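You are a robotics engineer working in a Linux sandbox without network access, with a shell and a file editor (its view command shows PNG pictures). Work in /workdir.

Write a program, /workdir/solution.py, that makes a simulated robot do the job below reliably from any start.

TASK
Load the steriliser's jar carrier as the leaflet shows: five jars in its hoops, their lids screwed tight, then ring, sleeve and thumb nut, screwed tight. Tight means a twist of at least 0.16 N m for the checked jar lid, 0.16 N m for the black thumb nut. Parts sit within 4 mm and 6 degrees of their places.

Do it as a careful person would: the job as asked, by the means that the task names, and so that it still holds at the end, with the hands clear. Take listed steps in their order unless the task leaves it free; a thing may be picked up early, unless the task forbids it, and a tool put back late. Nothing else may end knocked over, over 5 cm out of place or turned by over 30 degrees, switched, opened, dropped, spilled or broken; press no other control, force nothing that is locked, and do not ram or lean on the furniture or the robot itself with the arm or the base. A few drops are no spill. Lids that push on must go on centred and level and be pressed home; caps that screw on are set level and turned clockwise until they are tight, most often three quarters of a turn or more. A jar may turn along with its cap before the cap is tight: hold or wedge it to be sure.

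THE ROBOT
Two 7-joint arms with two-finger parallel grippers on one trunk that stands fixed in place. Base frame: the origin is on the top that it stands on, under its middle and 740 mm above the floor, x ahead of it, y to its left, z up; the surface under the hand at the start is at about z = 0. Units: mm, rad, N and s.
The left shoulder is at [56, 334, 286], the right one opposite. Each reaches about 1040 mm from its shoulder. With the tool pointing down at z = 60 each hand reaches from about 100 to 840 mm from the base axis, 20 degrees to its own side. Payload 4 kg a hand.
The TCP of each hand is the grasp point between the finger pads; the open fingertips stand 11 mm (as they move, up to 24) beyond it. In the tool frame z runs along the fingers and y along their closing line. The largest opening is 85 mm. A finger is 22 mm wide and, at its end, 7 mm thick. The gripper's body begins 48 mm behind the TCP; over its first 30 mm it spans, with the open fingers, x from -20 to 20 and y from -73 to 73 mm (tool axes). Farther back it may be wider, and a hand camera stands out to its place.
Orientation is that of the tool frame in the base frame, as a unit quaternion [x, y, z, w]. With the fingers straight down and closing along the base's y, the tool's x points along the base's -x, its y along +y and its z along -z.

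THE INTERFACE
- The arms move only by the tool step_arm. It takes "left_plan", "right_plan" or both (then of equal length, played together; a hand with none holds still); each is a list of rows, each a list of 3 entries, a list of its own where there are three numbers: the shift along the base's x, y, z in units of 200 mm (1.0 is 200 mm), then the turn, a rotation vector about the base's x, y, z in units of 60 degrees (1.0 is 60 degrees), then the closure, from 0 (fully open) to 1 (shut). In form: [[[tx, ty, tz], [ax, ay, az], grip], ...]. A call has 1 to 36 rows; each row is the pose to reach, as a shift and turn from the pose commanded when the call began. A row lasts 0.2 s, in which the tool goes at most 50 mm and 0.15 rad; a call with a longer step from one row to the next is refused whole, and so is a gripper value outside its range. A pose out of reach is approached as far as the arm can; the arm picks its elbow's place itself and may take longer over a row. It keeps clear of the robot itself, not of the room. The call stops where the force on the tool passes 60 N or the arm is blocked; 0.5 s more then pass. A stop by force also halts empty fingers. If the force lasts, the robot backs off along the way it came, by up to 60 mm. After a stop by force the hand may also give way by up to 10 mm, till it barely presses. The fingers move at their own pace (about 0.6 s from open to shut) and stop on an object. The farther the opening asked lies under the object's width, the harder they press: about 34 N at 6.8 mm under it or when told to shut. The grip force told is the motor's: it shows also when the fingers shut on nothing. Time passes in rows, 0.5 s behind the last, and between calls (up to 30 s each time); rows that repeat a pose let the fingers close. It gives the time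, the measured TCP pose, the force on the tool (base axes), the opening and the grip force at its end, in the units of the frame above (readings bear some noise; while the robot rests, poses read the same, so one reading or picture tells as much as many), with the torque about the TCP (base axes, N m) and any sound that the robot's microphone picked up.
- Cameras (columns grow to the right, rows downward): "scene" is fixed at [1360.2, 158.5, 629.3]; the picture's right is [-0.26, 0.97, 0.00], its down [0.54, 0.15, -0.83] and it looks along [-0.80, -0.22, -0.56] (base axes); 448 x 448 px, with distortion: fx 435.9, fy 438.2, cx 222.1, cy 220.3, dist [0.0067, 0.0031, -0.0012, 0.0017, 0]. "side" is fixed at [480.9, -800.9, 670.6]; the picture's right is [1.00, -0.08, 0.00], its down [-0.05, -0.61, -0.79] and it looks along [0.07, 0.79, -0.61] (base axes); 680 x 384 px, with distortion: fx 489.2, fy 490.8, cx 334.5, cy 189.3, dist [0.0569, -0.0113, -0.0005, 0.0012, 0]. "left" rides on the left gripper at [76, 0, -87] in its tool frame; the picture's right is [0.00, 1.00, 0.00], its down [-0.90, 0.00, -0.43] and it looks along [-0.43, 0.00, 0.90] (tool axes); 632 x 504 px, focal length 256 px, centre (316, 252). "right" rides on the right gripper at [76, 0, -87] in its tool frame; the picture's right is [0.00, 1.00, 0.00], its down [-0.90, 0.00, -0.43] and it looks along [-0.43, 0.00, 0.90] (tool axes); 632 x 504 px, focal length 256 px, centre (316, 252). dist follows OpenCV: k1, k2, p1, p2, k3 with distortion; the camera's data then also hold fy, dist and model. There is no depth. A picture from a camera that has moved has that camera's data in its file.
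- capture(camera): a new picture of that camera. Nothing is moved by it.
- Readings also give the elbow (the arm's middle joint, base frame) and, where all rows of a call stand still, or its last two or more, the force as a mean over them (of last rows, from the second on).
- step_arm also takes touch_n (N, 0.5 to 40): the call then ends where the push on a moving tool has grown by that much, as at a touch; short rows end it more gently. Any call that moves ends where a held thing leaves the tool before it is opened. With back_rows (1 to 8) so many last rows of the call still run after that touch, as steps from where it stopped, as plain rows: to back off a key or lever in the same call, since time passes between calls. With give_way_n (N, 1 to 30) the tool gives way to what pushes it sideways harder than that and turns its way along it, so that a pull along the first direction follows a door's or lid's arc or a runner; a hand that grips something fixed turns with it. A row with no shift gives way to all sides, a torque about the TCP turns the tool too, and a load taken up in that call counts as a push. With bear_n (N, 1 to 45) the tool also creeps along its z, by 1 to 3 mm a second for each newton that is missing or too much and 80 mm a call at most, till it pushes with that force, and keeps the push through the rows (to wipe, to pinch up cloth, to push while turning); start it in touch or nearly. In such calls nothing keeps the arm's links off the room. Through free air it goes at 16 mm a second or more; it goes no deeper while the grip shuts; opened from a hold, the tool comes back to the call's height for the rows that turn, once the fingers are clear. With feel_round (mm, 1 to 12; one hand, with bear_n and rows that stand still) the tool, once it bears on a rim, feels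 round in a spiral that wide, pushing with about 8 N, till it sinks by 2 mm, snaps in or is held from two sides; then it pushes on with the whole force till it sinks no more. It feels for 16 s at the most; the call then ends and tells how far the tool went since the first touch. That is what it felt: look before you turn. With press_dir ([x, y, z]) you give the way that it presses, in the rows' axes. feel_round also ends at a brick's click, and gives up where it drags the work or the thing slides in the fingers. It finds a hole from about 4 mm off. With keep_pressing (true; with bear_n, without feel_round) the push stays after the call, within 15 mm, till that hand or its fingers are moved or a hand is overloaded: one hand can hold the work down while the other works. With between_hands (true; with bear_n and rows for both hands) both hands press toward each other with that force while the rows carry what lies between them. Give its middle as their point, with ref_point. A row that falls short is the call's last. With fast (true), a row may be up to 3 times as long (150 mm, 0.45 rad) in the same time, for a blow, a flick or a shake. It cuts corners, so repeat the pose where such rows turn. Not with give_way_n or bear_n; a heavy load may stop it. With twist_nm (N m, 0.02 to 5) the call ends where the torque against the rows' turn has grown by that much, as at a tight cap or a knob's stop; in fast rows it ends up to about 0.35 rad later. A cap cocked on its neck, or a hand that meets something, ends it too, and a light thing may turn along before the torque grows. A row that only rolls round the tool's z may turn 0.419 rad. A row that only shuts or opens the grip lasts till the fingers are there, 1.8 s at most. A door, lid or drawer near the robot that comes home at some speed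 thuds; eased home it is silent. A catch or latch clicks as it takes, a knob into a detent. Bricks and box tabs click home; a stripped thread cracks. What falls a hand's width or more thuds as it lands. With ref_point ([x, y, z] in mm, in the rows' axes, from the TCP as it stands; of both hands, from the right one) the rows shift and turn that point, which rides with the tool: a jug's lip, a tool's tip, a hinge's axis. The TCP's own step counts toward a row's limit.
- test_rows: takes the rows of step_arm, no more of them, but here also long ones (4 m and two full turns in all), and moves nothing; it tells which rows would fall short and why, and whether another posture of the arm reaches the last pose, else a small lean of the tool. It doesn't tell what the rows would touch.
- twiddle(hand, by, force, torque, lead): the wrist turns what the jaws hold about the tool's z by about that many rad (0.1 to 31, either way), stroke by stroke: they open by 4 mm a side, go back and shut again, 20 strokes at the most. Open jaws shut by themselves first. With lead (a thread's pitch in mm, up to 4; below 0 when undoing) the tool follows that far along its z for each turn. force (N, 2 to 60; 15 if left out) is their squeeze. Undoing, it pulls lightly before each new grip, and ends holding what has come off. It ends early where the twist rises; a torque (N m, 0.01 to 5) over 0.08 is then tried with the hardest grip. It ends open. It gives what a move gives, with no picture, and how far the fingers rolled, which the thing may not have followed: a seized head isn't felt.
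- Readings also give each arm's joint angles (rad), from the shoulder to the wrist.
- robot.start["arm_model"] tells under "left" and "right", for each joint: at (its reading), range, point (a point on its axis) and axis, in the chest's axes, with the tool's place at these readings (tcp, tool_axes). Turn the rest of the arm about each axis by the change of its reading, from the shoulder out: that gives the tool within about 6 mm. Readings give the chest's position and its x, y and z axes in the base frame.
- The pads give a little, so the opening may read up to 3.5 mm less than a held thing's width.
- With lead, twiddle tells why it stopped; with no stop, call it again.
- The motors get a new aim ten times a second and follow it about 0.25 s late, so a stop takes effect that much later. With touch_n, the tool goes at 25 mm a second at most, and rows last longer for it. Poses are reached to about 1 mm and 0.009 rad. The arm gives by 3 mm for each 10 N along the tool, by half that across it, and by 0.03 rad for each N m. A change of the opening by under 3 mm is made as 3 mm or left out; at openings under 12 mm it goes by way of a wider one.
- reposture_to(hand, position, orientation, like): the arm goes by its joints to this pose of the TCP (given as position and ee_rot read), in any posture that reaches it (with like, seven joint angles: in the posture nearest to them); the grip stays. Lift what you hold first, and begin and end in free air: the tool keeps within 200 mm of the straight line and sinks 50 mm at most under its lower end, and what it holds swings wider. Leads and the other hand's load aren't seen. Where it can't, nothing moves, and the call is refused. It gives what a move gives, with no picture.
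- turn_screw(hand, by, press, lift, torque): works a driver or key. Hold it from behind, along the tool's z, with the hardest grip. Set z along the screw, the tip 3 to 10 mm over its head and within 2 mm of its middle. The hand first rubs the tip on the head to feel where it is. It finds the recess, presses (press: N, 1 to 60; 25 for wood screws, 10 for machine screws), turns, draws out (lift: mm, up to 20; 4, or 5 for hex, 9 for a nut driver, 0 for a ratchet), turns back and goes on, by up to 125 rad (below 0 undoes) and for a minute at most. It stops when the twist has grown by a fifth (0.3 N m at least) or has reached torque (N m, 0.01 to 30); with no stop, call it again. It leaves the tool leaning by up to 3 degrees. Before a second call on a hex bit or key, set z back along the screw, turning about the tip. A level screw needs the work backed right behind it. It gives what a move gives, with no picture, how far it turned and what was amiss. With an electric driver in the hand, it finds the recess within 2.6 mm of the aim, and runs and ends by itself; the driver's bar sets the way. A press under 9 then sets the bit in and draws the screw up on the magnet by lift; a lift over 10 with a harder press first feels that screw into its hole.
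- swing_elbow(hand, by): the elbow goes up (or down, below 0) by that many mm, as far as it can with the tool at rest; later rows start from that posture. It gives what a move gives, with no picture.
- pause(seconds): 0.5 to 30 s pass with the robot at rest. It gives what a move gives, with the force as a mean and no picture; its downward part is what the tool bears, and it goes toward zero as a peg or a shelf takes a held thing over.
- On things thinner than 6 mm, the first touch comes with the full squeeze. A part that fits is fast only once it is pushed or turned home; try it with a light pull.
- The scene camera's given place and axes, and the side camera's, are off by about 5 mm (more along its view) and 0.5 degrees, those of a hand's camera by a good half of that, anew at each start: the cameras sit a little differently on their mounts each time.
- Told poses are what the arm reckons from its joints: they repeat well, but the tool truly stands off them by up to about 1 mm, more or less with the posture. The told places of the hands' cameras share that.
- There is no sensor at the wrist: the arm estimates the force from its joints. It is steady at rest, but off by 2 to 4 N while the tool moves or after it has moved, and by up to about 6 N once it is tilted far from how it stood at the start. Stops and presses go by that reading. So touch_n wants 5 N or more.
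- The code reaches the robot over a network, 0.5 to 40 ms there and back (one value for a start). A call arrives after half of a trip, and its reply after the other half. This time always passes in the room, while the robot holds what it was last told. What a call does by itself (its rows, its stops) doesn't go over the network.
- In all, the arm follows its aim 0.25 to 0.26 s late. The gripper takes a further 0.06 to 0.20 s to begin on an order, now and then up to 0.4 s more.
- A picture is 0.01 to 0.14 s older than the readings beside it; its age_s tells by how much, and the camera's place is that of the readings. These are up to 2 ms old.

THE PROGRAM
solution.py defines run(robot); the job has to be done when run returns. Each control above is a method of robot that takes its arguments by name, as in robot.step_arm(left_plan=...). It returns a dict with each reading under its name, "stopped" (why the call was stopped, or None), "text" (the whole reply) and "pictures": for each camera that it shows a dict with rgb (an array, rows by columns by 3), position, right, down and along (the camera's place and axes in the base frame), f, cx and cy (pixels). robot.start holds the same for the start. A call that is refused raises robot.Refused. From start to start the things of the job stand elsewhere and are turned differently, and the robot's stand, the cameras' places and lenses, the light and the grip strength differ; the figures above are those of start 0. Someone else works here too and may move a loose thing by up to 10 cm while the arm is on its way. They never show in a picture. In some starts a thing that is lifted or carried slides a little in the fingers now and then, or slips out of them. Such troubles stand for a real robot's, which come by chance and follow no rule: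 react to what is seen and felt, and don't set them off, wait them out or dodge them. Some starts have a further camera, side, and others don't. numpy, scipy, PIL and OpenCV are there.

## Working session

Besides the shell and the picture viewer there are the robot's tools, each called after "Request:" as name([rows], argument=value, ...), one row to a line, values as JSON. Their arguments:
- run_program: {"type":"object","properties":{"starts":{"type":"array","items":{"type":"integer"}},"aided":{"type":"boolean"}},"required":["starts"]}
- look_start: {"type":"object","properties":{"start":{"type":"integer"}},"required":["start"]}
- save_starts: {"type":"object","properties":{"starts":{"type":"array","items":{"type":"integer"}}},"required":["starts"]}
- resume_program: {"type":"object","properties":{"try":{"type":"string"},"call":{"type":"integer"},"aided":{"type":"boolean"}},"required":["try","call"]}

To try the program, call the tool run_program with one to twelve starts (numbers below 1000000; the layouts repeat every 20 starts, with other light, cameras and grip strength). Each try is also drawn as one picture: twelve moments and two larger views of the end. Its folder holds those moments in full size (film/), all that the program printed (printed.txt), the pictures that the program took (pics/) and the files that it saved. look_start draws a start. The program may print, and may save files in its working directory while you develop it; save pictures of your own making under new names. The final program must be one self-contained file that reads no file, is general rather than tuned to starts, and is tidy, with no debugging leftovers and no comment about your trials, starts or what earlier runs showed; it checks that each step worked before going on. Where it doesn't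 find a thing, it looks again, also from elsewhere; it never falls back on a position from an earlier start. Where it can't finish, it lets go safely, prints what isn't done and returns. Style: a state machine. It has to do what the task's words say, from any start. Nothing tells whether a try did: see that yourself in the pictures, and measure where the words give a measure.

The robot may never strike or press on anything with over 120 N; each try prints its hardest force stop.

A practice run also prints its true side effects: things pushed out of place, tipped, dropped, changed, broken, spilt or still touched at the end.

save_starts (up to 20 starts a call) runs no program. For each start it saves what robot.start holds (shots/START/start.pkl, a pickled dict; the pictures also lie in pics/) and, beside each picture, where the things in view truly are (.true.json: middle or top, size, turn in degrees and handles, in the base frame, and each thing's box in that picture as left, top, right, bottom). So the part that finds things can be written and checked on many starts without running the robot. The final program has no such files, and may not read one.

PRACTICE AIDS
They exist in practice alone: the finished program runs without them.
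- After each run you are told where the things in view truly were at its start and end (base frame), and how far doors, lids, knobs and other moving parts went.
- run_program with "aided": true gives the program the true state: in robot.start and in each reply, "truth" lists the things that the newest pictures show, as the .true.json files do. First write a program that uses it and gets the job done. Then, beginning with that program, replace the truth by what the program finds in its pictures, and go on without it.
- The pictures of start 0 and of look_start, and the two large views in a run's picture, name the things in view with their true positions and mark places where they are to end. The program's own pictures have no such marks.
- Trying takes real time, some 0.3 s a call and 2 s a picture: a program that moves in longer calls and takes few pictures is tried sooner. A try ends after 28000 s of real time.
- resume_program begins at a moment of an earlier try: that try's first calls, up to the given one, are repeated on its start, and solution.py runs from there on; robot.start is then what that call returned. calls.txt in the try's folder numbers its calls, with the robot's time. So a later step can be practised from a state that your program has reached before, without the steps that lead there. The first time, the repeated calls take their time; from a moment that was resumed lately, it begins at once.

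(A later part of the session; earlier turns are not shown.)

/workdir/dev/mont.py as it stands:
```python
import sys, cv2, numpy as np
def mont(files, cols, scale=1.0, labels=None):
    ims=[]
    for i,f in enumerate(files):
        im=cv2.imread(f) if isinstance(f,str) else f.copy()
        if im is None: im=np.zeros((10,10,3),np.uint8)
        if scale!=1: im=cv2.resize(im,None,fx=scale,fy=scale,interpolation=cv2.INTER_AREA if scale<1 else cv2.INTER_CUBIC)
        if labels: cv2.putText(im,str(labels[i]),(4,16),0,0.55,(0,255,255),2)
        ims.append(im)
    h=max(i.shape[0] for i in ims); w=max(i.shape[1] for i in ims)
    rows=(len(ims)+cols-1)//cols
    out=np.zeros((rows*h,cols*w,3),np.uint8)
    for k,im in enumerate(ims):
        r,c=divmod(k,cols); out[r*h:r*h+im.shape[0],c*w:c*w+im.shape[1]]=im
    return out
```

View /workdir/v/scene0.png

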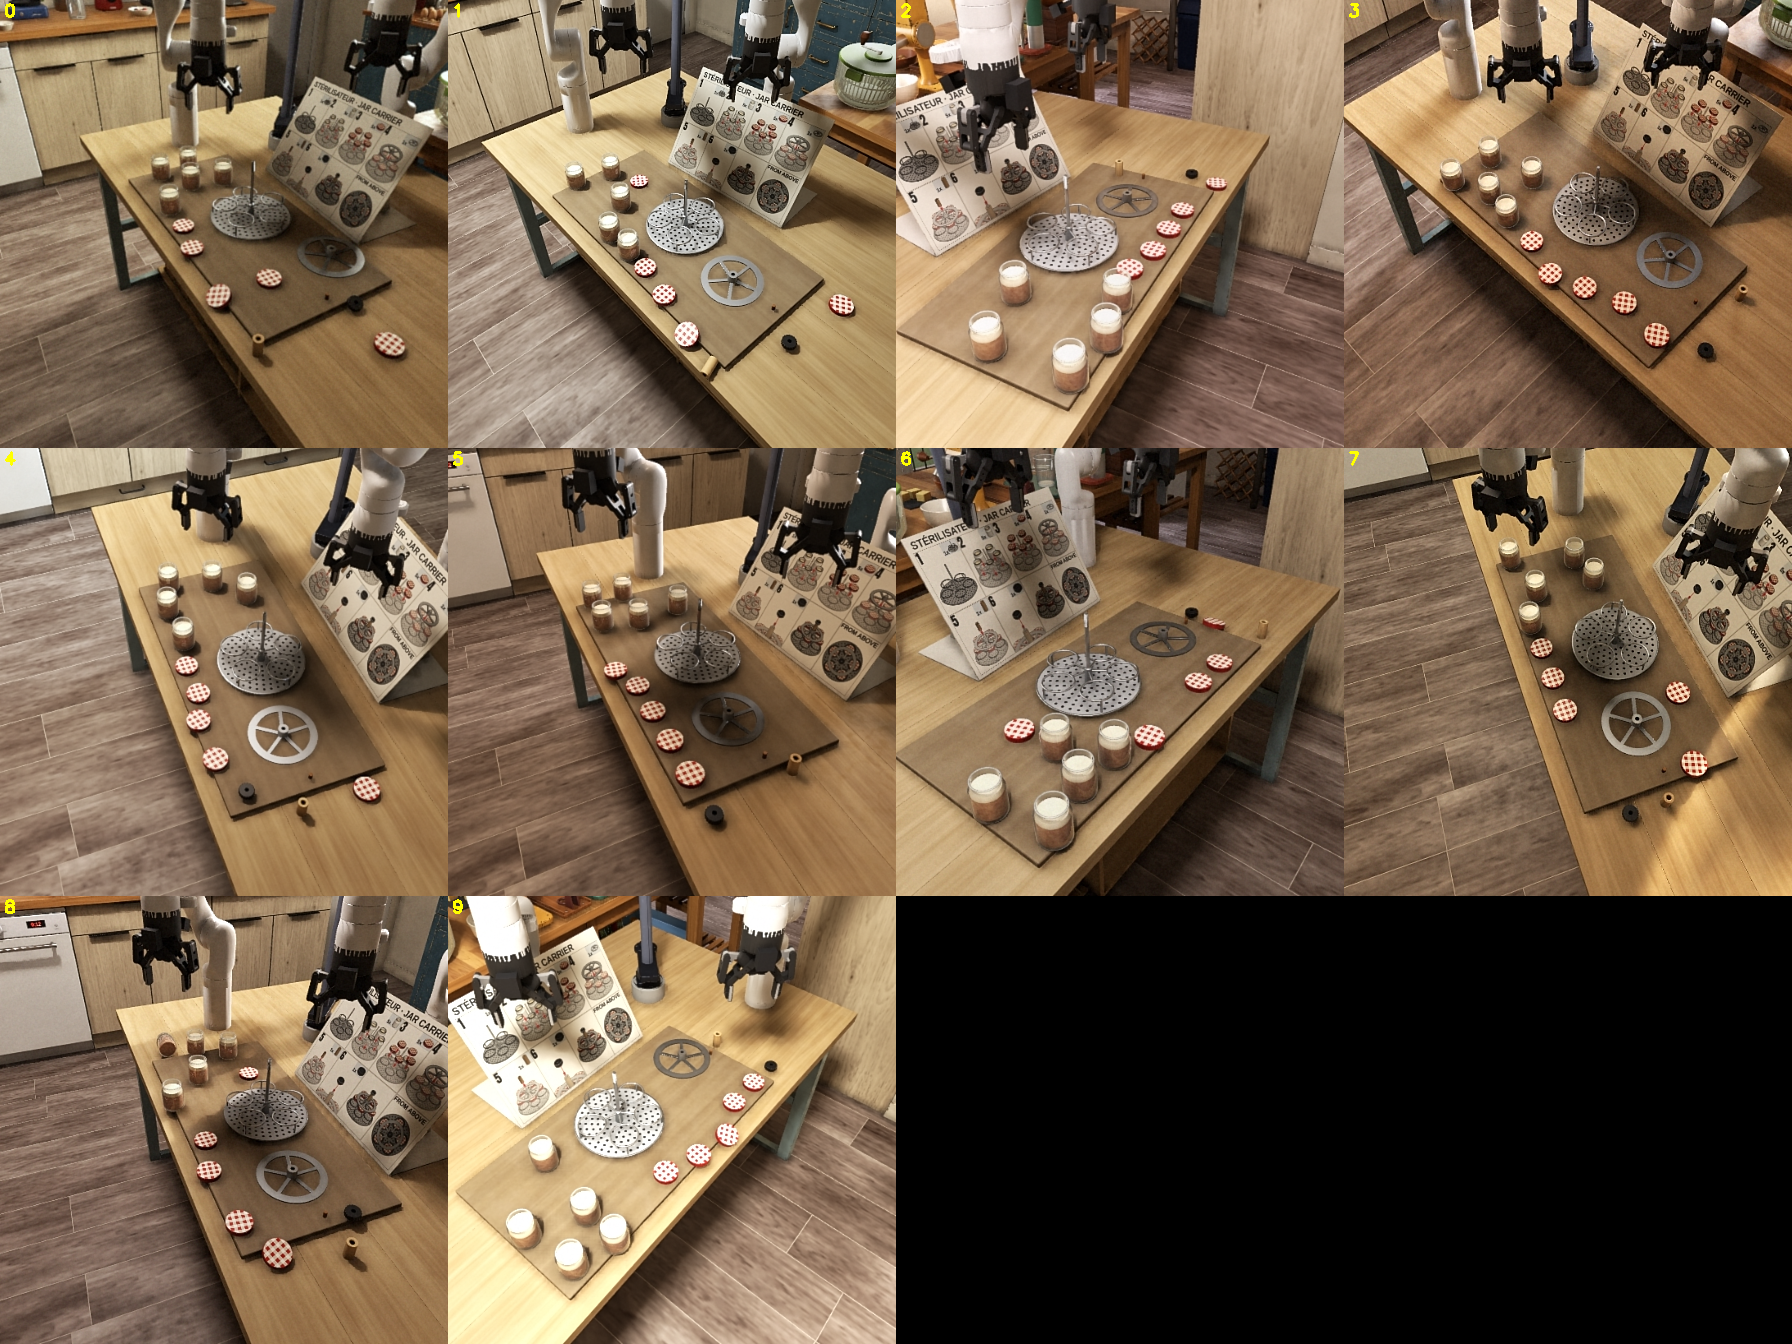

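View /workdir/v/scene10.png

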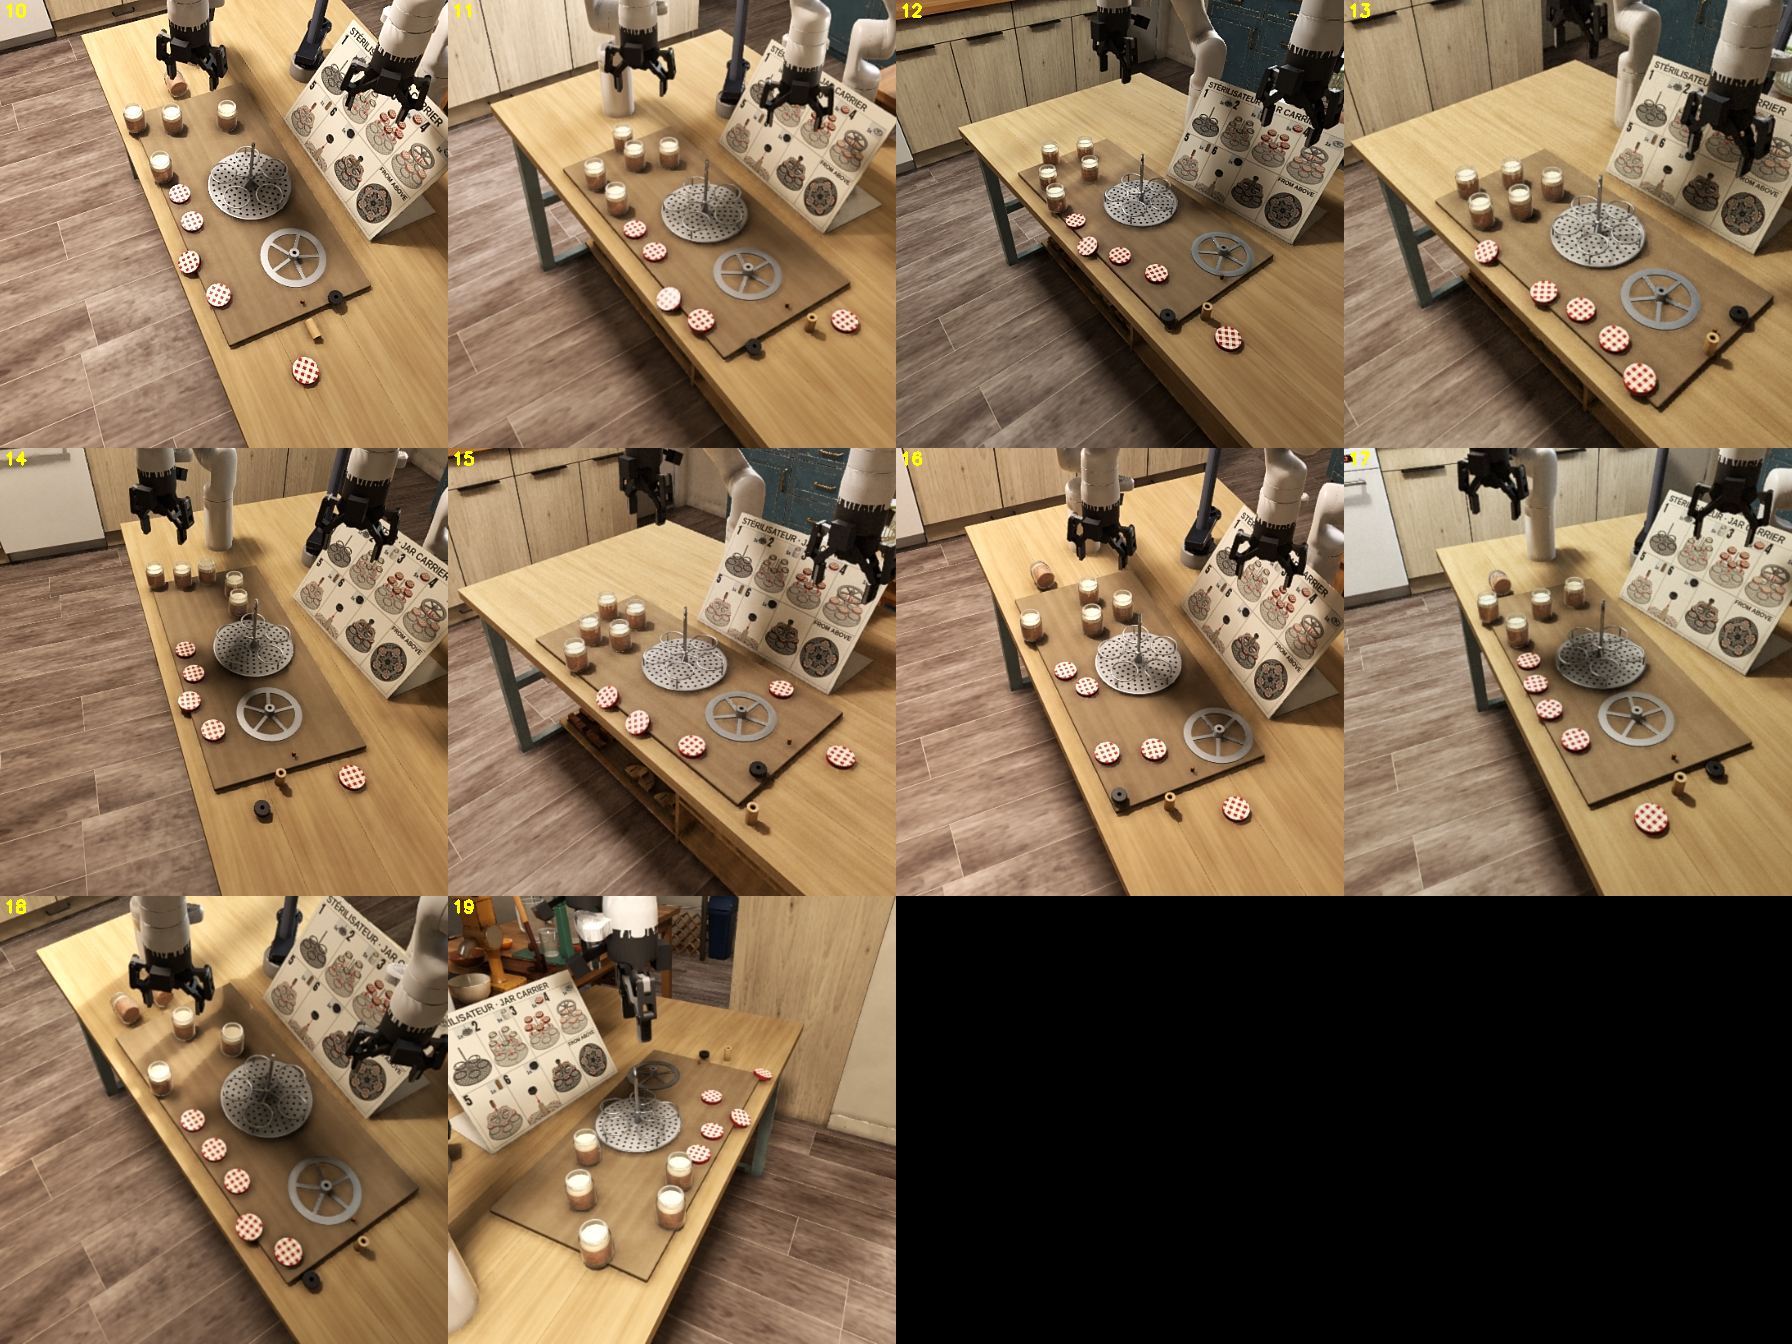

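```bash
cd /workdir; cat > solution.py <<'E'
import numpy as np, cv2, pickle
from scipy.spatial.transform import Rotation as Rot
def Rz(a): return Rot.from_rotvec([0,0,a]).as_matrix()
DOWN=np.diag([-1.,1,-1])
CAM=np.array([76,0,-87.])
def run(robot):
    st={'r':robot.start}
    print(dir(robot))
    print(robot.start.get('truth'))
    def pose(h): 
        r=st['r']; return np.array(r[h+'_position']),Rot.from_quat(r[h+'_ee_rot']).as_matrix()
    def move(h,p,R,g=0.):
        p0,R0=pose(h); d=np.array(p)-p0; rv=Rot.from_matrix(R@R0.T).as_rotvec()
        n=int(max(np.linalg.norm(d)/45,np.linalg.norm(rv)/0.14))+1
        rows=[[list(d*k/n/200),list(rv*k/n/(np.pi/3)),g] for k in range(1,n+1)]
        r=robot.step_arm(**{h+'_plan':rows}); st['r']=r
        print(r['text']); print(list(r.keys()), list(r['pictures'].keys()))
        print('err',pose(h)[0]-p,Rot.from_matrix(pose(h)[1]@R.T).as_rotvec())
        return r
    def lookat(h,target,dist,az,el):
        # camera looks at target along heading az, pitched el below the horizon
        al=np.array([np.cos(az)*np.cos(el),np.sin(az)*np.cos(el),-np.sin(el)])
        R=Rz(az)@Rot.from_rotvec([0,el-np.radians(64.4),0]).as_matrix()@DOWN
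        c=np.array(target)-al*dist
        return move(h,c-R@CAM,R)
    a=np.radians(132)
    n=np.array([np.cos(a),np.sin(a),0]); t=np.array([np.cos(a-np.pi/2),np.sin(a-np.pi/2),0])
    move('left',[420,420,380],DOWN)
    move('right',[520,-100,330],Rz(a)@DOWN)
    c=np.array([275,186,140.])
    lookat('right',c-n*10,300,a,np.radians(35))
    print(robot.capture(camera='right')['text'])
    lookat('right',c-t*100+np.array([0,0,40]),205,a,np.radians(40))
    lookat('right',c+t*100+np.array([0,0,40]),205,a,np.radians(40))
    lookat('right',c+t*100+np.array([0,0,-40])-n*30,205,a,np.radians(45))
    lookat('right',c-t*100+np.array([0,0,-40])-n*30,205,a,np.radians(45))
    move('right',[480,-100,300],Rz(a)@DOWN)
    move('right',[440,-11,200],DOWN)
    move('right',[440,-90,130],DOWN)
    move('right',[440,-90,200],DOWN)
    move('right',[488,-219,110],DOWN)
    move('right',[555,-159,110],DOWN)
    move('right',[555,-159,50],DOWN)
    move('right',[555,-159,250],DOWN)
    move('right',[450,-250,300],DOWN)
    move('left',[567,196,380],DOWN)
    move('left',[567,196,80],DOWN)
    move('left',[705,252,60],DOWN)
    move('left',[705,252,100],DOWN)
    move('left',[865,90,100],DOWN)
    move('left',[865,90,60],DOWN)
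E
```

```text
(no output)
```

Request:
run_program(starts=[0], aided=true)

```text
start 0: the program ran to its end; ended at 34 s after 23 calls; force stops 0; side effects: st leaflet is still touched; picture: runs/002_start0/film.png
truly, at the start (base frame, mm): jar carrier middle [463.0, -11.0, 92.0], turned 45.0 degrees; small rillettes jar middle [308.0, -127.0, 45.0], turned 91.0 degrees; small rillettes jar middle [258.0, -248.0, 45.0], turned -28.0 degrees; small rillettes jar middle [488.0, -219.0, 45.0], turned 45.0 degrees; small rillettes jar middle [329.0, -309.0, 45.0], turned -168.0 degrees; small rillettes jar middle [357.0, -207.0, 45.0], turned 15.0 degrees; clamping ring middle [567.0, 196.0, 23.0], turned 42.0 degrees; wooden sleeve middle [865.0, 90.0, 20.0], turned 64.0 degrees; checked jar lid middle [555.0, -159.0, 17.0], turned 45.0 degrees; checked jar lid middle [631.0, -111.0, 17.0], turned -144.0 degrees; checked jar lid middle [685.0, 77.0, 17.0], turned -48.0 degrees; checked jar lid middle [761.0, -11.0, 15.0], turned -89.0 degrees; checked jar lid middle [787.0, 316.0, 5.0], turned -33.0 degrees; black thumb nut middle [705.0, 252.0, 11.0], turned -80.0 degrees; leaflet middle [275.0, 186.0, 133.0], turned 42.0 degrees; jar board middle [488.0, -35.0, 13.0], turned 45.0 degrees
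truly, at the end (base frame, mm): jar carrier middle [463.0, -11.0, 92.0], turned 45.0 degrees; small rillettes jar middle [308.0, -127.0, 45.0], turned 91.0 degrees; small rillettes jar middle [258.0, -248.0, 45.0], turned -28.0 degrees; small rillettes jar middle [488.0, -219.0, 45.0], turned 45.0 degrees; small rillettes jar middle [329.0, -309.0, 45.0], turned -168.0 degrees; small rillettes jar middle [357.0, -207.0, 45.0], turned 15.0 degrees; clamping ring middle [567.0, 196.0, 23.0], turned 42.0 degrees; wooden sleeve middle [865.0, 90.0, 20.0], turned 64.0 degrees; checked jar lid middle [555.0, -159.0, 17.0], turned 45.0 degrees; checked jar lid middle [631.0, -111.0, 17.0], turned -144.0 degrees; checked jar lid middle [685.0, 77.0, 17.0], turned -48.0 degrees; checked jar lid middle [761.0, -11.0, 15.0], turned -89.0 degrees; checked jar lid middle [787.0, 316.0, 5.0], turned -33.0 degrees; black thumb nut middle [705.0, 252.0, 11.0], turned -80.0 degrees; jar board middle [488.0, -35.0, 13.0], turned 45.0 degrees
87, 0.885, 1.744, 2.026]
right_elbow: [318.0, -528.1, 553.4]
left joints allow a turn about the tool's z of: [0.175, -5.934]
the left upper arm leant on something, up to 20 N
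chest position: [0.1, -0.1, 286.1]
chest axes: [[1.0, 0.0, 0.0001], [0.0, 1.0, 0.0001], [-0.0001, -0.0001, 1.0]]
['stopped', 'text', 'time', 'left_position', 'left_ee_rot', 'left_wrist_force', 'left_torque', 'left_gripper_width', 'left_gripper_force', 'left_joint angles', 'left_elbow', 'left hand out of reach, approached as far as the arm can', 'right_position', 'right_ee_rot', 'right_wrist_force', 'right_torque', 'right_gripper_width', 'right_gripper_force', 'right_joint angles', 'right_elbow', "left joints allow a turn about the tool's z of", 'the left upper arm leant on something, up to 20 N', 'chest position', 'chest axes', 'truth', 'pictures'] []
err [-92.2  92.6   1.4] [-0.00399995 -0.01199984  0.00199997]
time: 34.0
left_position: [774.3, 182.2, 102.6]
left_ee_rot: [-0.002, 1.0, -0.003, 0.008]
left_wrist_force: [-0.4, 1.0, 1.7]
left_torque: [-0.13, 0.21, -0.14]
left_gripper_width: 85.1
left_gripper_force: 0.1
left_joint angles: [0.204, 1.41, -1.115, 0.017, 1.112, 1.707, 2.918]
left_elbow: [468.0, 254.1, 359.1]
left hand out of reach, approached as far as the arm can: row 1 (row 1: joint 4 at its end (1 is at the shoulder); short by 32.0 mm and 0.0 rad)
right_position: [450.1, -249.3, 301.6]
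right_ee_rot: [-0.001, 1.0, -0.001, 0.0]
right_wrist_force: [-1.8, 1.3, -0.1]
right_torque: [-0.32, -0.44, 0.05]
right_gripper_width: 85.1
right_gripper_force: 0.0
right_joint angles: [-0.613, 0.899, -1.803, 1.587, 0.885, 1.744, 2.026]
right_elbow: [318.0, -528.1, 553.4]
left joints allow a turn about the tool's z of: [0.175, -5.934]
the left upper arm leant on something, up to 17 N
chest position: [0.1, -0.1, 286.1]
chest axes: [[1.0, 0.0, 0.0002], [0.0, 1.0, 0.0001], [-0.0002, -0.0001, 1.0]]
['stopped', 'text', 'time', 'left_position', 'left_ee_rot', 'left_wrist_force', 'left_torque', 'left_gripper_width', 'left_gripper_force', 'left_joint angles', 'left_elbow', 'left hand out of reach, approached as far as the arm can', 'right_position', 'right_ee_rot', 'right_wrist_force', 'right_torque', 'right_gripper_width', 'right_gripper_force', 'right_joint angles', 'right_elbow', "left joints allow a turn about the tool's z of", 'the left upper arm leant on something, up to 17 N', 'chest position', 'chest axes', 'truth', 'pictures'] []
err [-90.7  92.2  42.6] [-0.00599985 -0.01599959  0.0039999 ]
```

```bash
cd /workdir; ls runs/002_start0 runs/002_start0/*/; cat runs/002_start0/calls.txt | cut -c1-250; head -c 1500 runs/002_start0/printed.txt; grep -E "^err|leant|reach|stopp" runs/002_start0/printed.txt | grep -v "^\['st"
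```

```text
runs/002_start0:
calls.txt
film
film.png
pics
printed.txt
solution.py

runs/002_start0/film/:
00_0s.png
01_5s.png
02_5s.png
03_11s.png
04_17s.png
05_17s.png
06_22s.png
07_22s.png
08_29s.png
09_34s.png
10_34s.png
11_34s.png

runs/002_start0/pics/:
000_left.json
000_left.png
000_right.json
000_right.png
000_scene.json
000_scene.png
000_side.json
000_side.png
005_right.json
005_right.png
1 2.3 s step_arm
2 5.2 s step_arm
3 5.9 s step_arm
4 5.9 s capture
5 7.8 s step_arm
6 8.6 s step_arm
7 9.3 s step_arm
8 10.0 s step_arm
9 10.7 s step_arm
10 14.4 s step_arm
11 15.6 s step_arm
12 16.6 s step_arm
13 17.9 s step_arm
14 18.9 s step_arm
15 19.8 s step_arm
16 22.1 s step_arm
17 24.1 s step_arm
18 26.6 s step_arm
19 28.5 s step_arm
20 29.9 s step_arm
21 31.3 s step_arm
22 33.2 s step_arm
23 34.0 s step_arm
['Refused', '__class__', '__delattr__', '__dict__', '__dir__', '__doc__', '__eq__', '__firstlineno__', '__format__', '__ge__', '__getattr__', '__getattribute__', '__getstate__', '__gt__', '__hash__', '__init__', '__init_subclass__', '__le__', '__lt__', '__module__', '__ne__', '__new__', '__reduce__', '__reduce_ex__', '__repr__', '__setattr__', '__sizeof__', '__static_attributes__', '__str__', '__subclasshook__', '__weakref__', '_answer', '_n', 'start']
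[{'name': 'jar carrier', 'centre': [463.0, -11.0, 92.0], 'size': [206.0, 206.0, 159.0], 'yaw': 45.0, 'tilt': 0, 'foot_top_z': [12.0, 171.0]}, {'name': 'small rillettes jar', 'centre': [308.0, -127.0, 45.0], 'size': [54.0, 54.0, 66.0], 'yaw': 91.0, 'tilt': 0, 'foot_top_z': [12.0, 78.0]}, {'name': 'small rillettes jar', 'centre': [258.0, -248.0, 45.0], 'size': [54.0, 54.0, 66.0], 'yaw': -28.0, 'tilt': 0, 'foot_top_z': [12.0, 78.0]}, {'name': 'small rillettes jar', 'centre': [488.0, -219.0, 45.0], 'size': [54.0, 54.0, 66.0], 'yaw': 45.0, 'tilt': 0, 'foot_top_z': [12.0, 78.0]}, {'name': 'small rillettes jar', 'centre': [329.0, -309.0, 45.0], 'size': [54.0, 54.0, 66.0], 'yaw': -168.0, 'tilt': 0, 'foot_top_z': [12.0, 78.0]}, {'name': 'small rillettes jar', 'centre': [357.0, -207.0, 45.0], 'size': [54.0, 54.0, 66.0], 'yaw': 15.0, 'tilt': 0, 'foot_top_z': [12.0, 78.0]}, {'name': 'clamping ring', 'centre': [567.0, 196.0, 23.0], 'size': [146.0, 147.0, 22.0], 'yaw': 42.0, 'tilt': 0, 'foot_top_z': [12.0, 34.0]}, {'name': 'wooden sleeve', 'err [ 0.1 -0.8  0.5] [ 0.    -0.002  0.002]
right hand out of reach, approached as far as the arm can: row 10 (row 10: joint 6, 7 at its end (1 is at the shoulder); short by 3.0 mm and 0.052 rad)
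err [-34.2 -10.2 -21.4] [ 0.00487041 -0.00445274 -1.00122301]
right hand out of reach, approached as far as the arm can: row 1 (row 1: joint 6, 7 at its end (1 is at the shoulder); short by 18.0 mm and 0.105 rad)
err [ 106.45507465 -178.78795639   33.51398539] [-0.49479073 -0.11912441 -0.94381752]
right hand out of reach, approached as far as the arm can: row 7 (row 7: joint 6, 7 at its end (1 is at the shoulder); short by 28.0 mm and 0.105 rad)
err [ 50.49525779 -39.92733385   8.86208184] [-0.08563351 -0.0214716  -0.21327882]
right hand out of reach, approached as far as the arm can: row 1 (row 1: joint 6, 7 at its end (1 is at the shoulder); short by 38.0 mm and 0.052 rad)
err [ -97.1337073  -172.85345512    8.46208184] [-0.08696554 -0.01870086 -0.2143903 ]
right hand out of reach, approached as far as the arm can: row 1 (row 1: joint 6, 7 at its end (1 is at the shoulder); short by 40.0 mm and 0.052 rad)
err [-112.78036858 -154.24244479   83.45923508] [-0.01608169  0.03247122 -0.21606535]
right hand out of reach, approached as far as the arm can: row 1 (row 1: joint 6, 7 at its end (1 is at the shoulder); short by 20.0 mm and 0.052 rad)
err [ 31.04859651 -18.61632352  73.95923508] [-0.01309802  0.02280332 -0.1985793 ]
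right hand out of reach, approached as far as the arm can: row 1 (row 1: joint 6, 7 at its end (1 is at the shoulder); short by 40.0 mm and 0.07 rad)
err [-197.7  143.   -37.4] [ 0.26216858  0.22260909 -0.20105011]
err [0.8 0.8 0.3] [ 0.          0.00599995 -0.00799993]
err [-0.6 -0.7 -0.8] [ 0.00599996 -0.00599996  0.00399997]
err [-0.3  0.   1.3] [-0.00799994 -0.00199999  0.00399997]
err [ 0.5  0.  -1.5] [ 0.00199999  0.00599996 -0.00599996]
err [0.3 0.4 0.1] [-0.00199999  0.00599998  0.00199999]
err [-0.5  0.2  0. ] [ 0.00199999 -0.00799994  0.00399997]
err [ 0.7 -0.5 -0.7] [ 0.          0.00199999 -0.00799995]
err [0.2 1.  1.4] [-0.002  0.     0.002]
err [-0.4  1.4  0.4] [-0.002 -0.002  0.002]
err [ 0.  -0.7 -1.1] [ 0.00399998  0.00399998 -0.00599997]
err [-0.2  0.6 -0.5] [0.         0.00999992 0.        ]
err [ 0.2 -0.9  0.5] [-0.00399996 -0.0099999   0.00199998]
left hand out of reach, approached as far as the arm can: row 3 (row 3: joint 4 at its end (1 is at the shoulder); short by 18.0 mm and 0.0 rad)
the left upper arm leant on something, up to 20 N
err [-92.2  92.6   1.4] [-0.00399995 -0.01199984  0.00199997]
left hand out of reach, approached as far as the arm can: row 1 (row 1: joint 4 at its end (1 is at the shoulder); short by 32.0 mm and 0.0 rad)
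the left upper arm leant on something, up to 17 N
err [-90.7  92.2  42.6] [-0.00599985 -0.01599959  0.0039999 ]
```

View /workdir/runs/002_start0/film.png

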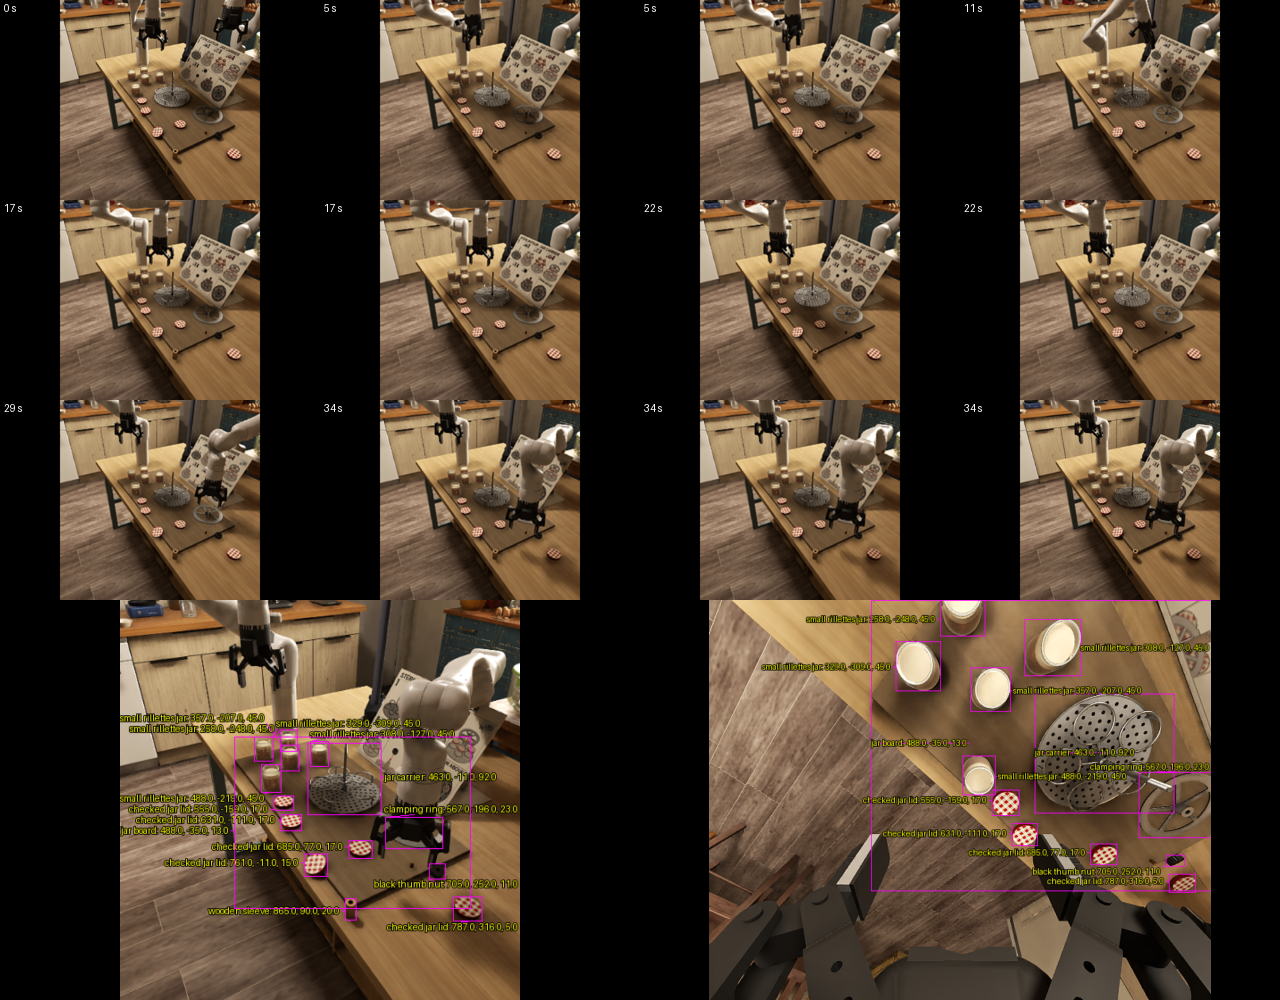

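View /workdir/runs/002_start0/pics/005_right.png

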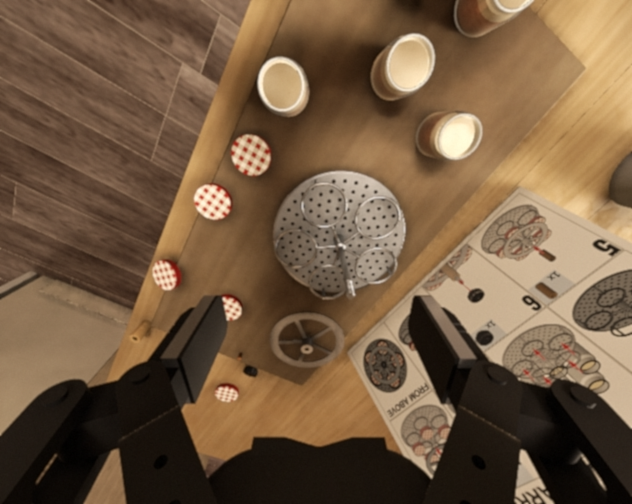

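```bash
cd /workdir; sed -n 3,45p runs/002_start0/printed.txt | cut -c1-400; python3 - <<'E'
import cv2
im=cv2.imread('shots/6/pics/000_side.png'); print(im.shape)
import sys; sys.path.insert(0,'dev')
from mont import *
cv2.imwrite('v/side.png',mont([f'shots/{i}/pics/000_side.png' for i in (1,2,6,8,9,18)],2,1.2,(1,2,6,8,9,18)))
E
```

```text
time: 2.3
left_position: [420.1, 419.2, 380.5]
left_ee_rot: [-0.001, 1.0, 0.0, 0.001]
left_wrist_force: [-0.6, 0.4, 2.1]
left_torque: [0.03, 0.19, -0.09]
left_gripper_width: 85.1
left_gripper_force: 0.1
left_joint angles: [-1.112, 0.757, -1.868, 1.452, 0.757, 1.861, 2.545]
left_elbow: [174.1, 591.2, 596.1]
right_position: [443.1, -123.4, 282.9]
right_ee_rot: [0.0, 1.0, 0.0, 0.0]
right_wrist_force: [-0.1, -0.1, 0.1]
right_torque: [0.02, -0.02, 0.0]
right_gripper_width: 85.1
right_gripper_force: 0.1
right_joint angles: [0.154, 0.368, -0.483, 1.529, 0.176, 1.286, 2.484]
right_elbow: [208.1, -312.9, 679.0]
left joints allow a turn about the tool's z of: [0.698, -6.283]
chest position: [0.1, -0.1, 286.1]
chest axes: [[1.0, 0.0, 0.0], [0.0, 1.0, 0.0], [0.0, 0.0, 1.0]]
['stopped', 'text', 'time', 'left_position', 'left_ee_rot', 'left_wrist_force', 'left_torque', 'left_gripper_width', 'left_gripper_force', 'left_joint angles', 'left_elbow', 'right_position', 'right_ee_rot', 'right_wrist_force', 'right_torque', 'right_gripper_width', 'right_gripper_force', 'right_joint angles', 'right_elbow', "left joints allow a turn about the tool's z of", 'chest position', 'che
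err [ 0.1 -0.8  0.5] [ 0.    -0.002  0.002]
time: 5.2
left_position: [420.0, 419.2, 380.5]
left_ee_rot: [-0.001, 1.0, 0.0, 0.001]
left_wrist_force: [-0.6, 0.4, 2.1]
left_torque: [0.02, 0.2, -0.07]
left_gripper_width: 85.1
left_gripper_force: 0.1
left_joint angles: [-1.112, 0.757, -1.869, 1.452, 0.757, 1.861, 2.545]
left_elbow: [174.1, 591.2, 596.1]
right_position: [485.8, -110.2, 308.6]
right_ee_rot: [-0.606, 0.795, -0.001, 0.003]
right_wrist_force: [-1.3, -1.1, 0.2]
right_torque: [-0.05, -0.24, -0.09]
right_gripper_width: 85.1
right_gripper_force: 0.0
right_joint angles: [-0.101, 1.138, -1.984, 1.306, 1.218, 2.047, 3.06]
right_elbow: [436.0, -383.0, 468.1]
right hand out of reach, approached as far as the arm can: row 10 (row 10: joint 6, 7 at its end (1 is at the shoulder); short by 3.0 mm and 0.052 rad)
right joints allow a turn about the tool's z of: [6.283, 0.0]
chest position: [0.1, -0.1, 286.1]
chest axes: [[1.0, 0.0, 0.0], [0.0, 1.0, 0.0], [0.0, 0.0, 1.0]]
(384, 680, 3)
```

View /workdir/v/side.png

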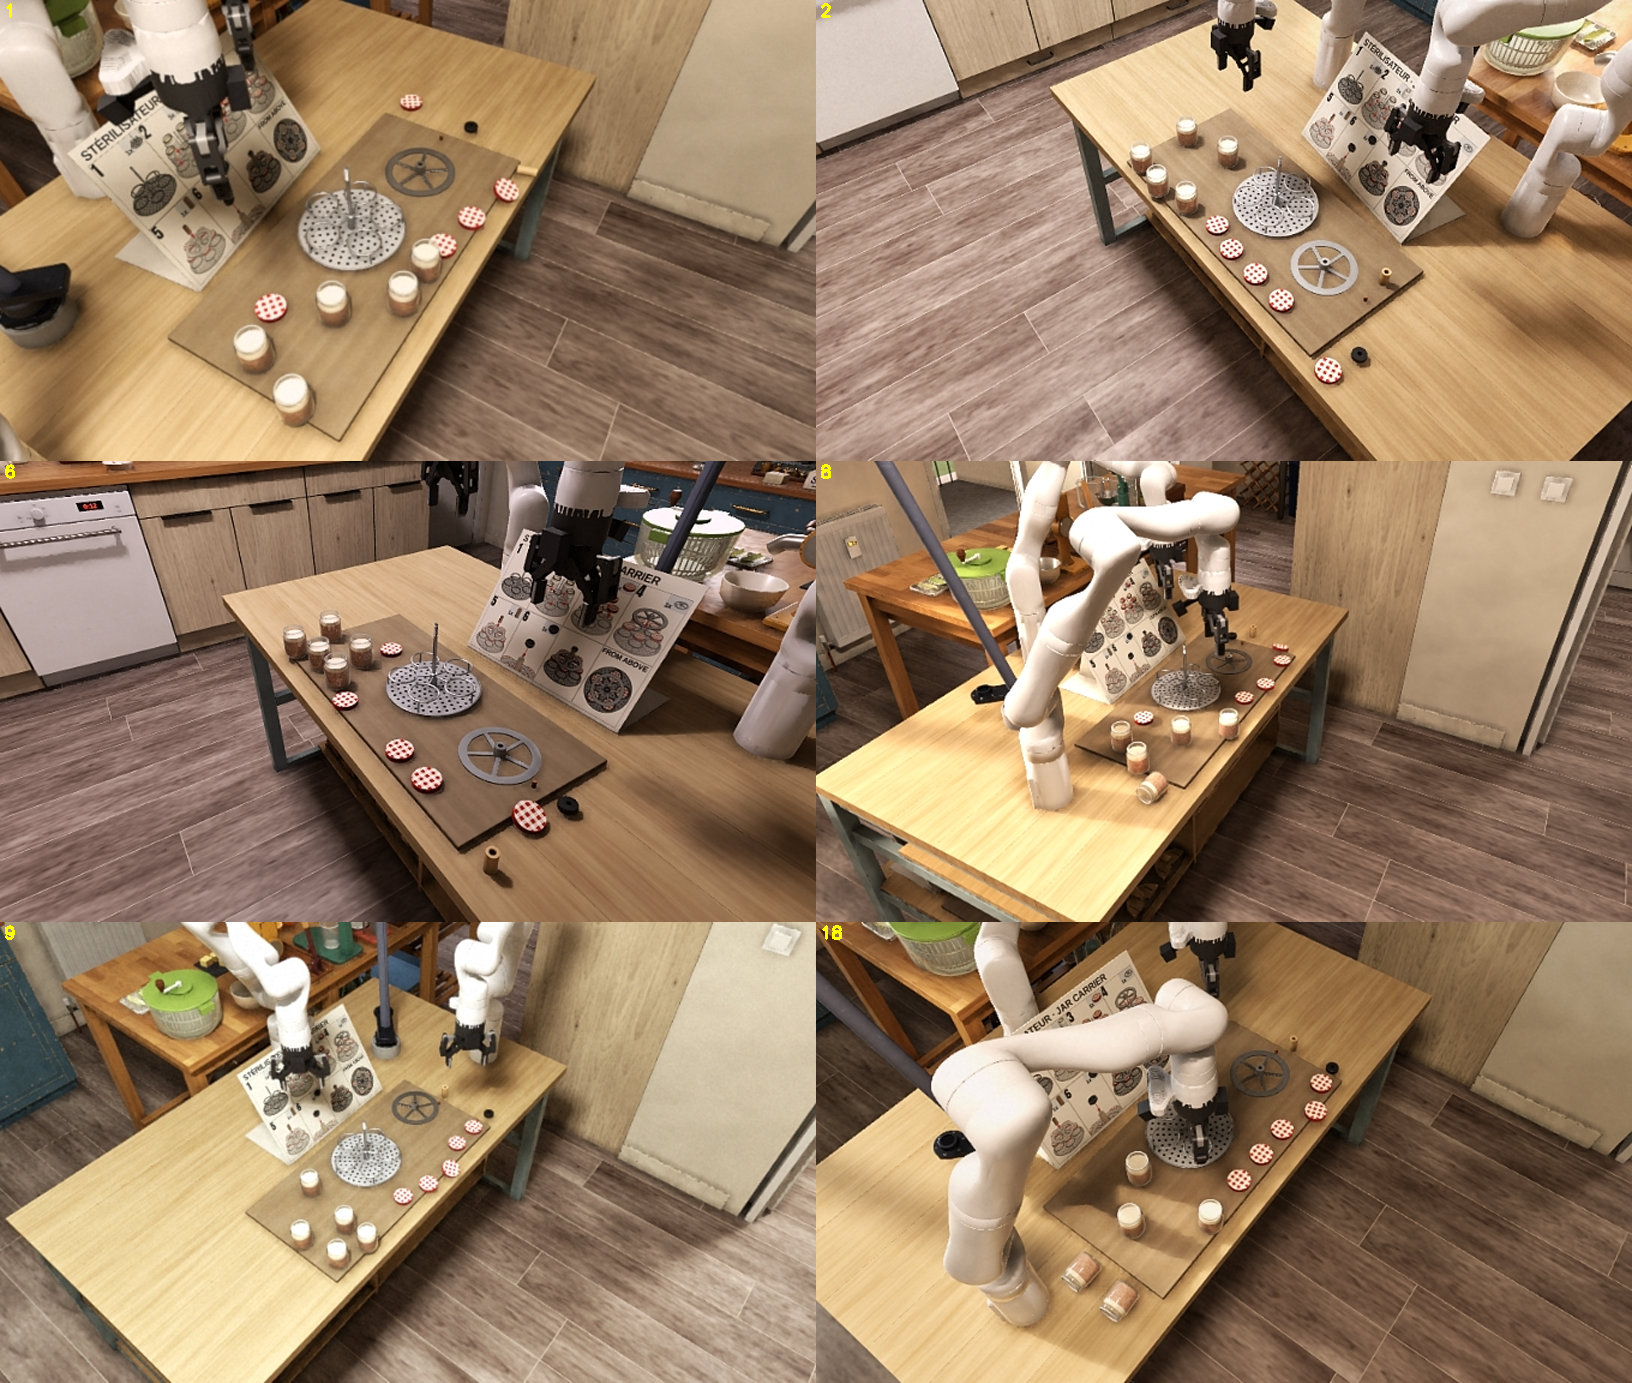

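```bash
cd /workdir; cat > dev/k0.py <<'E'
import numpy as np, pickle, re, ast
from scipy.spatial.transform import Rotation as Rot
np.set_printoptions(precision=2,suppress=True,linewidth=160)
def fk(m,q,chest):
    R=np.eye(3);t=np.zeros(3);P=[];A=[]
    for i in range(7):
        a=np.array(m['axis'][i]);a/=np.linalg.norm(a);p=np.array(m['point'][i])+chest
        P.append(R@p+t);A.append(R@a)
        Ri=Rot.from_rotvec(a*(q[i]-m['at'][i])).as_matrix()
        t=t+R@(p-Ri@p);R=R@Ri
    return R@(np.array(m['tcp'])+chest)+t,R@np.array(m['tool_axes']).T,np.array(P),np.array(A)
for s in (0,5):
  S=pickle.load(open(f'shots/{s}/start.pkl','rb'))
  for h in ('left','right'):
    p,R,P,A=fk(S['arm_model'][h],np.zeros(7),np.array(S['chest position']))
    print(h,p,R.ravel());print(np.c_[P,A])
S=pickle.load(open(f'shots/0/start.pkl','rb'))
txt=open('runs/002_start0/printed.txt').read()
for h in ('left','right'):
    P=[ast.literal_eval(x) for x in re.findall(h+r'_position: (\[.*?\])',txt)]
    Q=[ast.literal_eval(x) for x in re.findall(h+r'_joint angles: (\[.*?\])',txt)]
    print(h,np.array([np.linalg.norm(fk(S['arm_model'][h],q,np.array(S['chest position']))[0]-p) for p,q in zip(P,Q)]))
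    if h=='right': print(np.c_[P,Q][8:17])
    else: print(np.c_[P,Q][16:])
E
python3 dev/k0.py
```

```text
left [  60.    328.54 1330.86] [-1.  0.  0. -0. -1. -0.  0. -0.  1.]
[[  60.1   329.9   157.8     0.      0.     -1.  ]
 [  60.04  335.28  286.1    -0.      1.      0.  ]
 [  60.02  341.67  496.52   -0.     -0.      1.  ]
 [  59.99  335.31  706.92   -0.      1.      0.  ]
 [  59.98  328.92  915.38   -0.     -0.      1.  ]
 [  59.93  328.69 1021.36   -0.      1.      0.  ]
 [  60.01  328.53 1188.86    0.     -0.      1.  ]]
right [  60.16 -328.62 1330.76] [-1.  0.  0. -0. -1.  0.  0.  0.  1.]
[[  60.1  -330.1   157.8     0.      0.      1.  ]
 [  60.08 -335.46  286.1    -0.      1.      0.  ]
 [  60.1  -341.89  496.53    0.     -0.     -1.  ]
 [  60.11 -335.53  706.88   -0.      1.     -0.  ]
 [  60.06 -329.13  915.32   -0.     -0.     -1.  ]
 [  60.11 -328.89 1021.26   -0.      1.     -0.  ]
 [  60.14 -328.69 1188.66   -0.     -0.     -1.  ]]
left [  60.06  328.83 1330.27] [-1.  0.  0. -0. -1. -0.  0. -0.  1.]
[[  60.    330.1   157.3     0.      0.     -1.  ]
 [  60.02  335.51  285.6    -0.      1.      0.  ]
 [  60.02  341.83  496.02    0.      0.      1.  ]
 [  59.99  335.45  706.34    0.      1.      0.  ]
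 [  60.01  329.04  914.76    0.      0.      1.  ]
 [  60.    328.91 1020.77   -0.      1.      0.  ]
 [  60.09  328.77 1188.17    0.     -0.      1.  ]]
right [  60.05 -328.49 1330.23] [-1. -0.  0.  0. -1.  0.  0.  0.  1.]
[[  60.   -329.9   157.3     0.      0.      1.  ]
 [  60.03 -335.31  285.6    -0.      1.      0.  ]
 [  60.05 -341.65  495.99   -0.      0.     -1.  ]
 [  60.05 -335.29  706.37    0.      1.      0.  ]
 [  60.04 -328.82  914.79   -0.      0.     -1.  ]
 [  60.04 -328.74 1020.73    0.      1.      0.  ]
 [  60.07 -328.53 1188.23   -0.     -0.     -1.  ]]
left [0.48 0.54 0.54 0.52 0.59 0.54 0.54 0.54 0.54 0.63 0.54 0.59 0.45 0.59 0.54 0.54 0.38 1.17 0.68 0.57 1.2  1.14]
[[566.6  197.4  380.4   -0.2    0.81  -1.38   0.89   0.85   1.91   2.4 ]
 [567.   195.3   78.9   -0.32   1.12  -1.21   1.5    1.08   1.28   2.12]
 [704.8  252.6   59.5   -0.23   1.29  -1.16   0.91   1.09   1.44   2.55]
 [705.2  251.1  100.5   -0.23   1.24  -1.2    0.91   1.09   1.49   2.55]
 [772.8  182.6  101.4    0.19   1.4   -1.12   0.07   1.11   1.7    2.9 ]
 [774.3  182.2  102.6    0.2    1.41  -1.11   0.02   1.11   1.71   2.92]]
right [0.71 0.4  0.24 0.29 0.83 0.68 1.05 0.46 0.52 0.23 0.36 0.93 0.5  0.5  0.86 0.56 0.39 0.37 0.38 0.37 0.66 0.3 ]
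[[ 440.8   -10.2   200.3     0.06    1.16   -1.67    1.46    1.16    1.71    1.57]
 [ 439.4   -90.7   129.2    -0.16    1.25   -1.66    1.75    1.25    1.59    1.54]
 [ 439.7   -90.    201.3    -0.15    1.15   -1.74    1.63    1.14    1.71    1.6 ]
 [ 488.5  -219.    108.5    -0.47    1.33   -1.69    1.78    1.31    1.64    1.8 ]
 [ 555.3  -158.6   110.1    -0.27    1.35   -1.64    1.47    1.35    1.66    1.93]
 [ 554.5  -158.8    50.     -0.28    1.43   -1.58    1.54    1.44    1.58    1.89]
 [ 555.7  -159.5   249.3    -0.25    1.07   -1.63    1.26    1.11    1.77    2.06]
 [ 450.2  -249.    301.4    -0.61    0.9    -1.8     1.59    0.89    1.74    2.03]
 [ 450.1  -249.2   301.5    -0.61    0.9    -1.8     1.59    0.89    1.74    2.03]]
```

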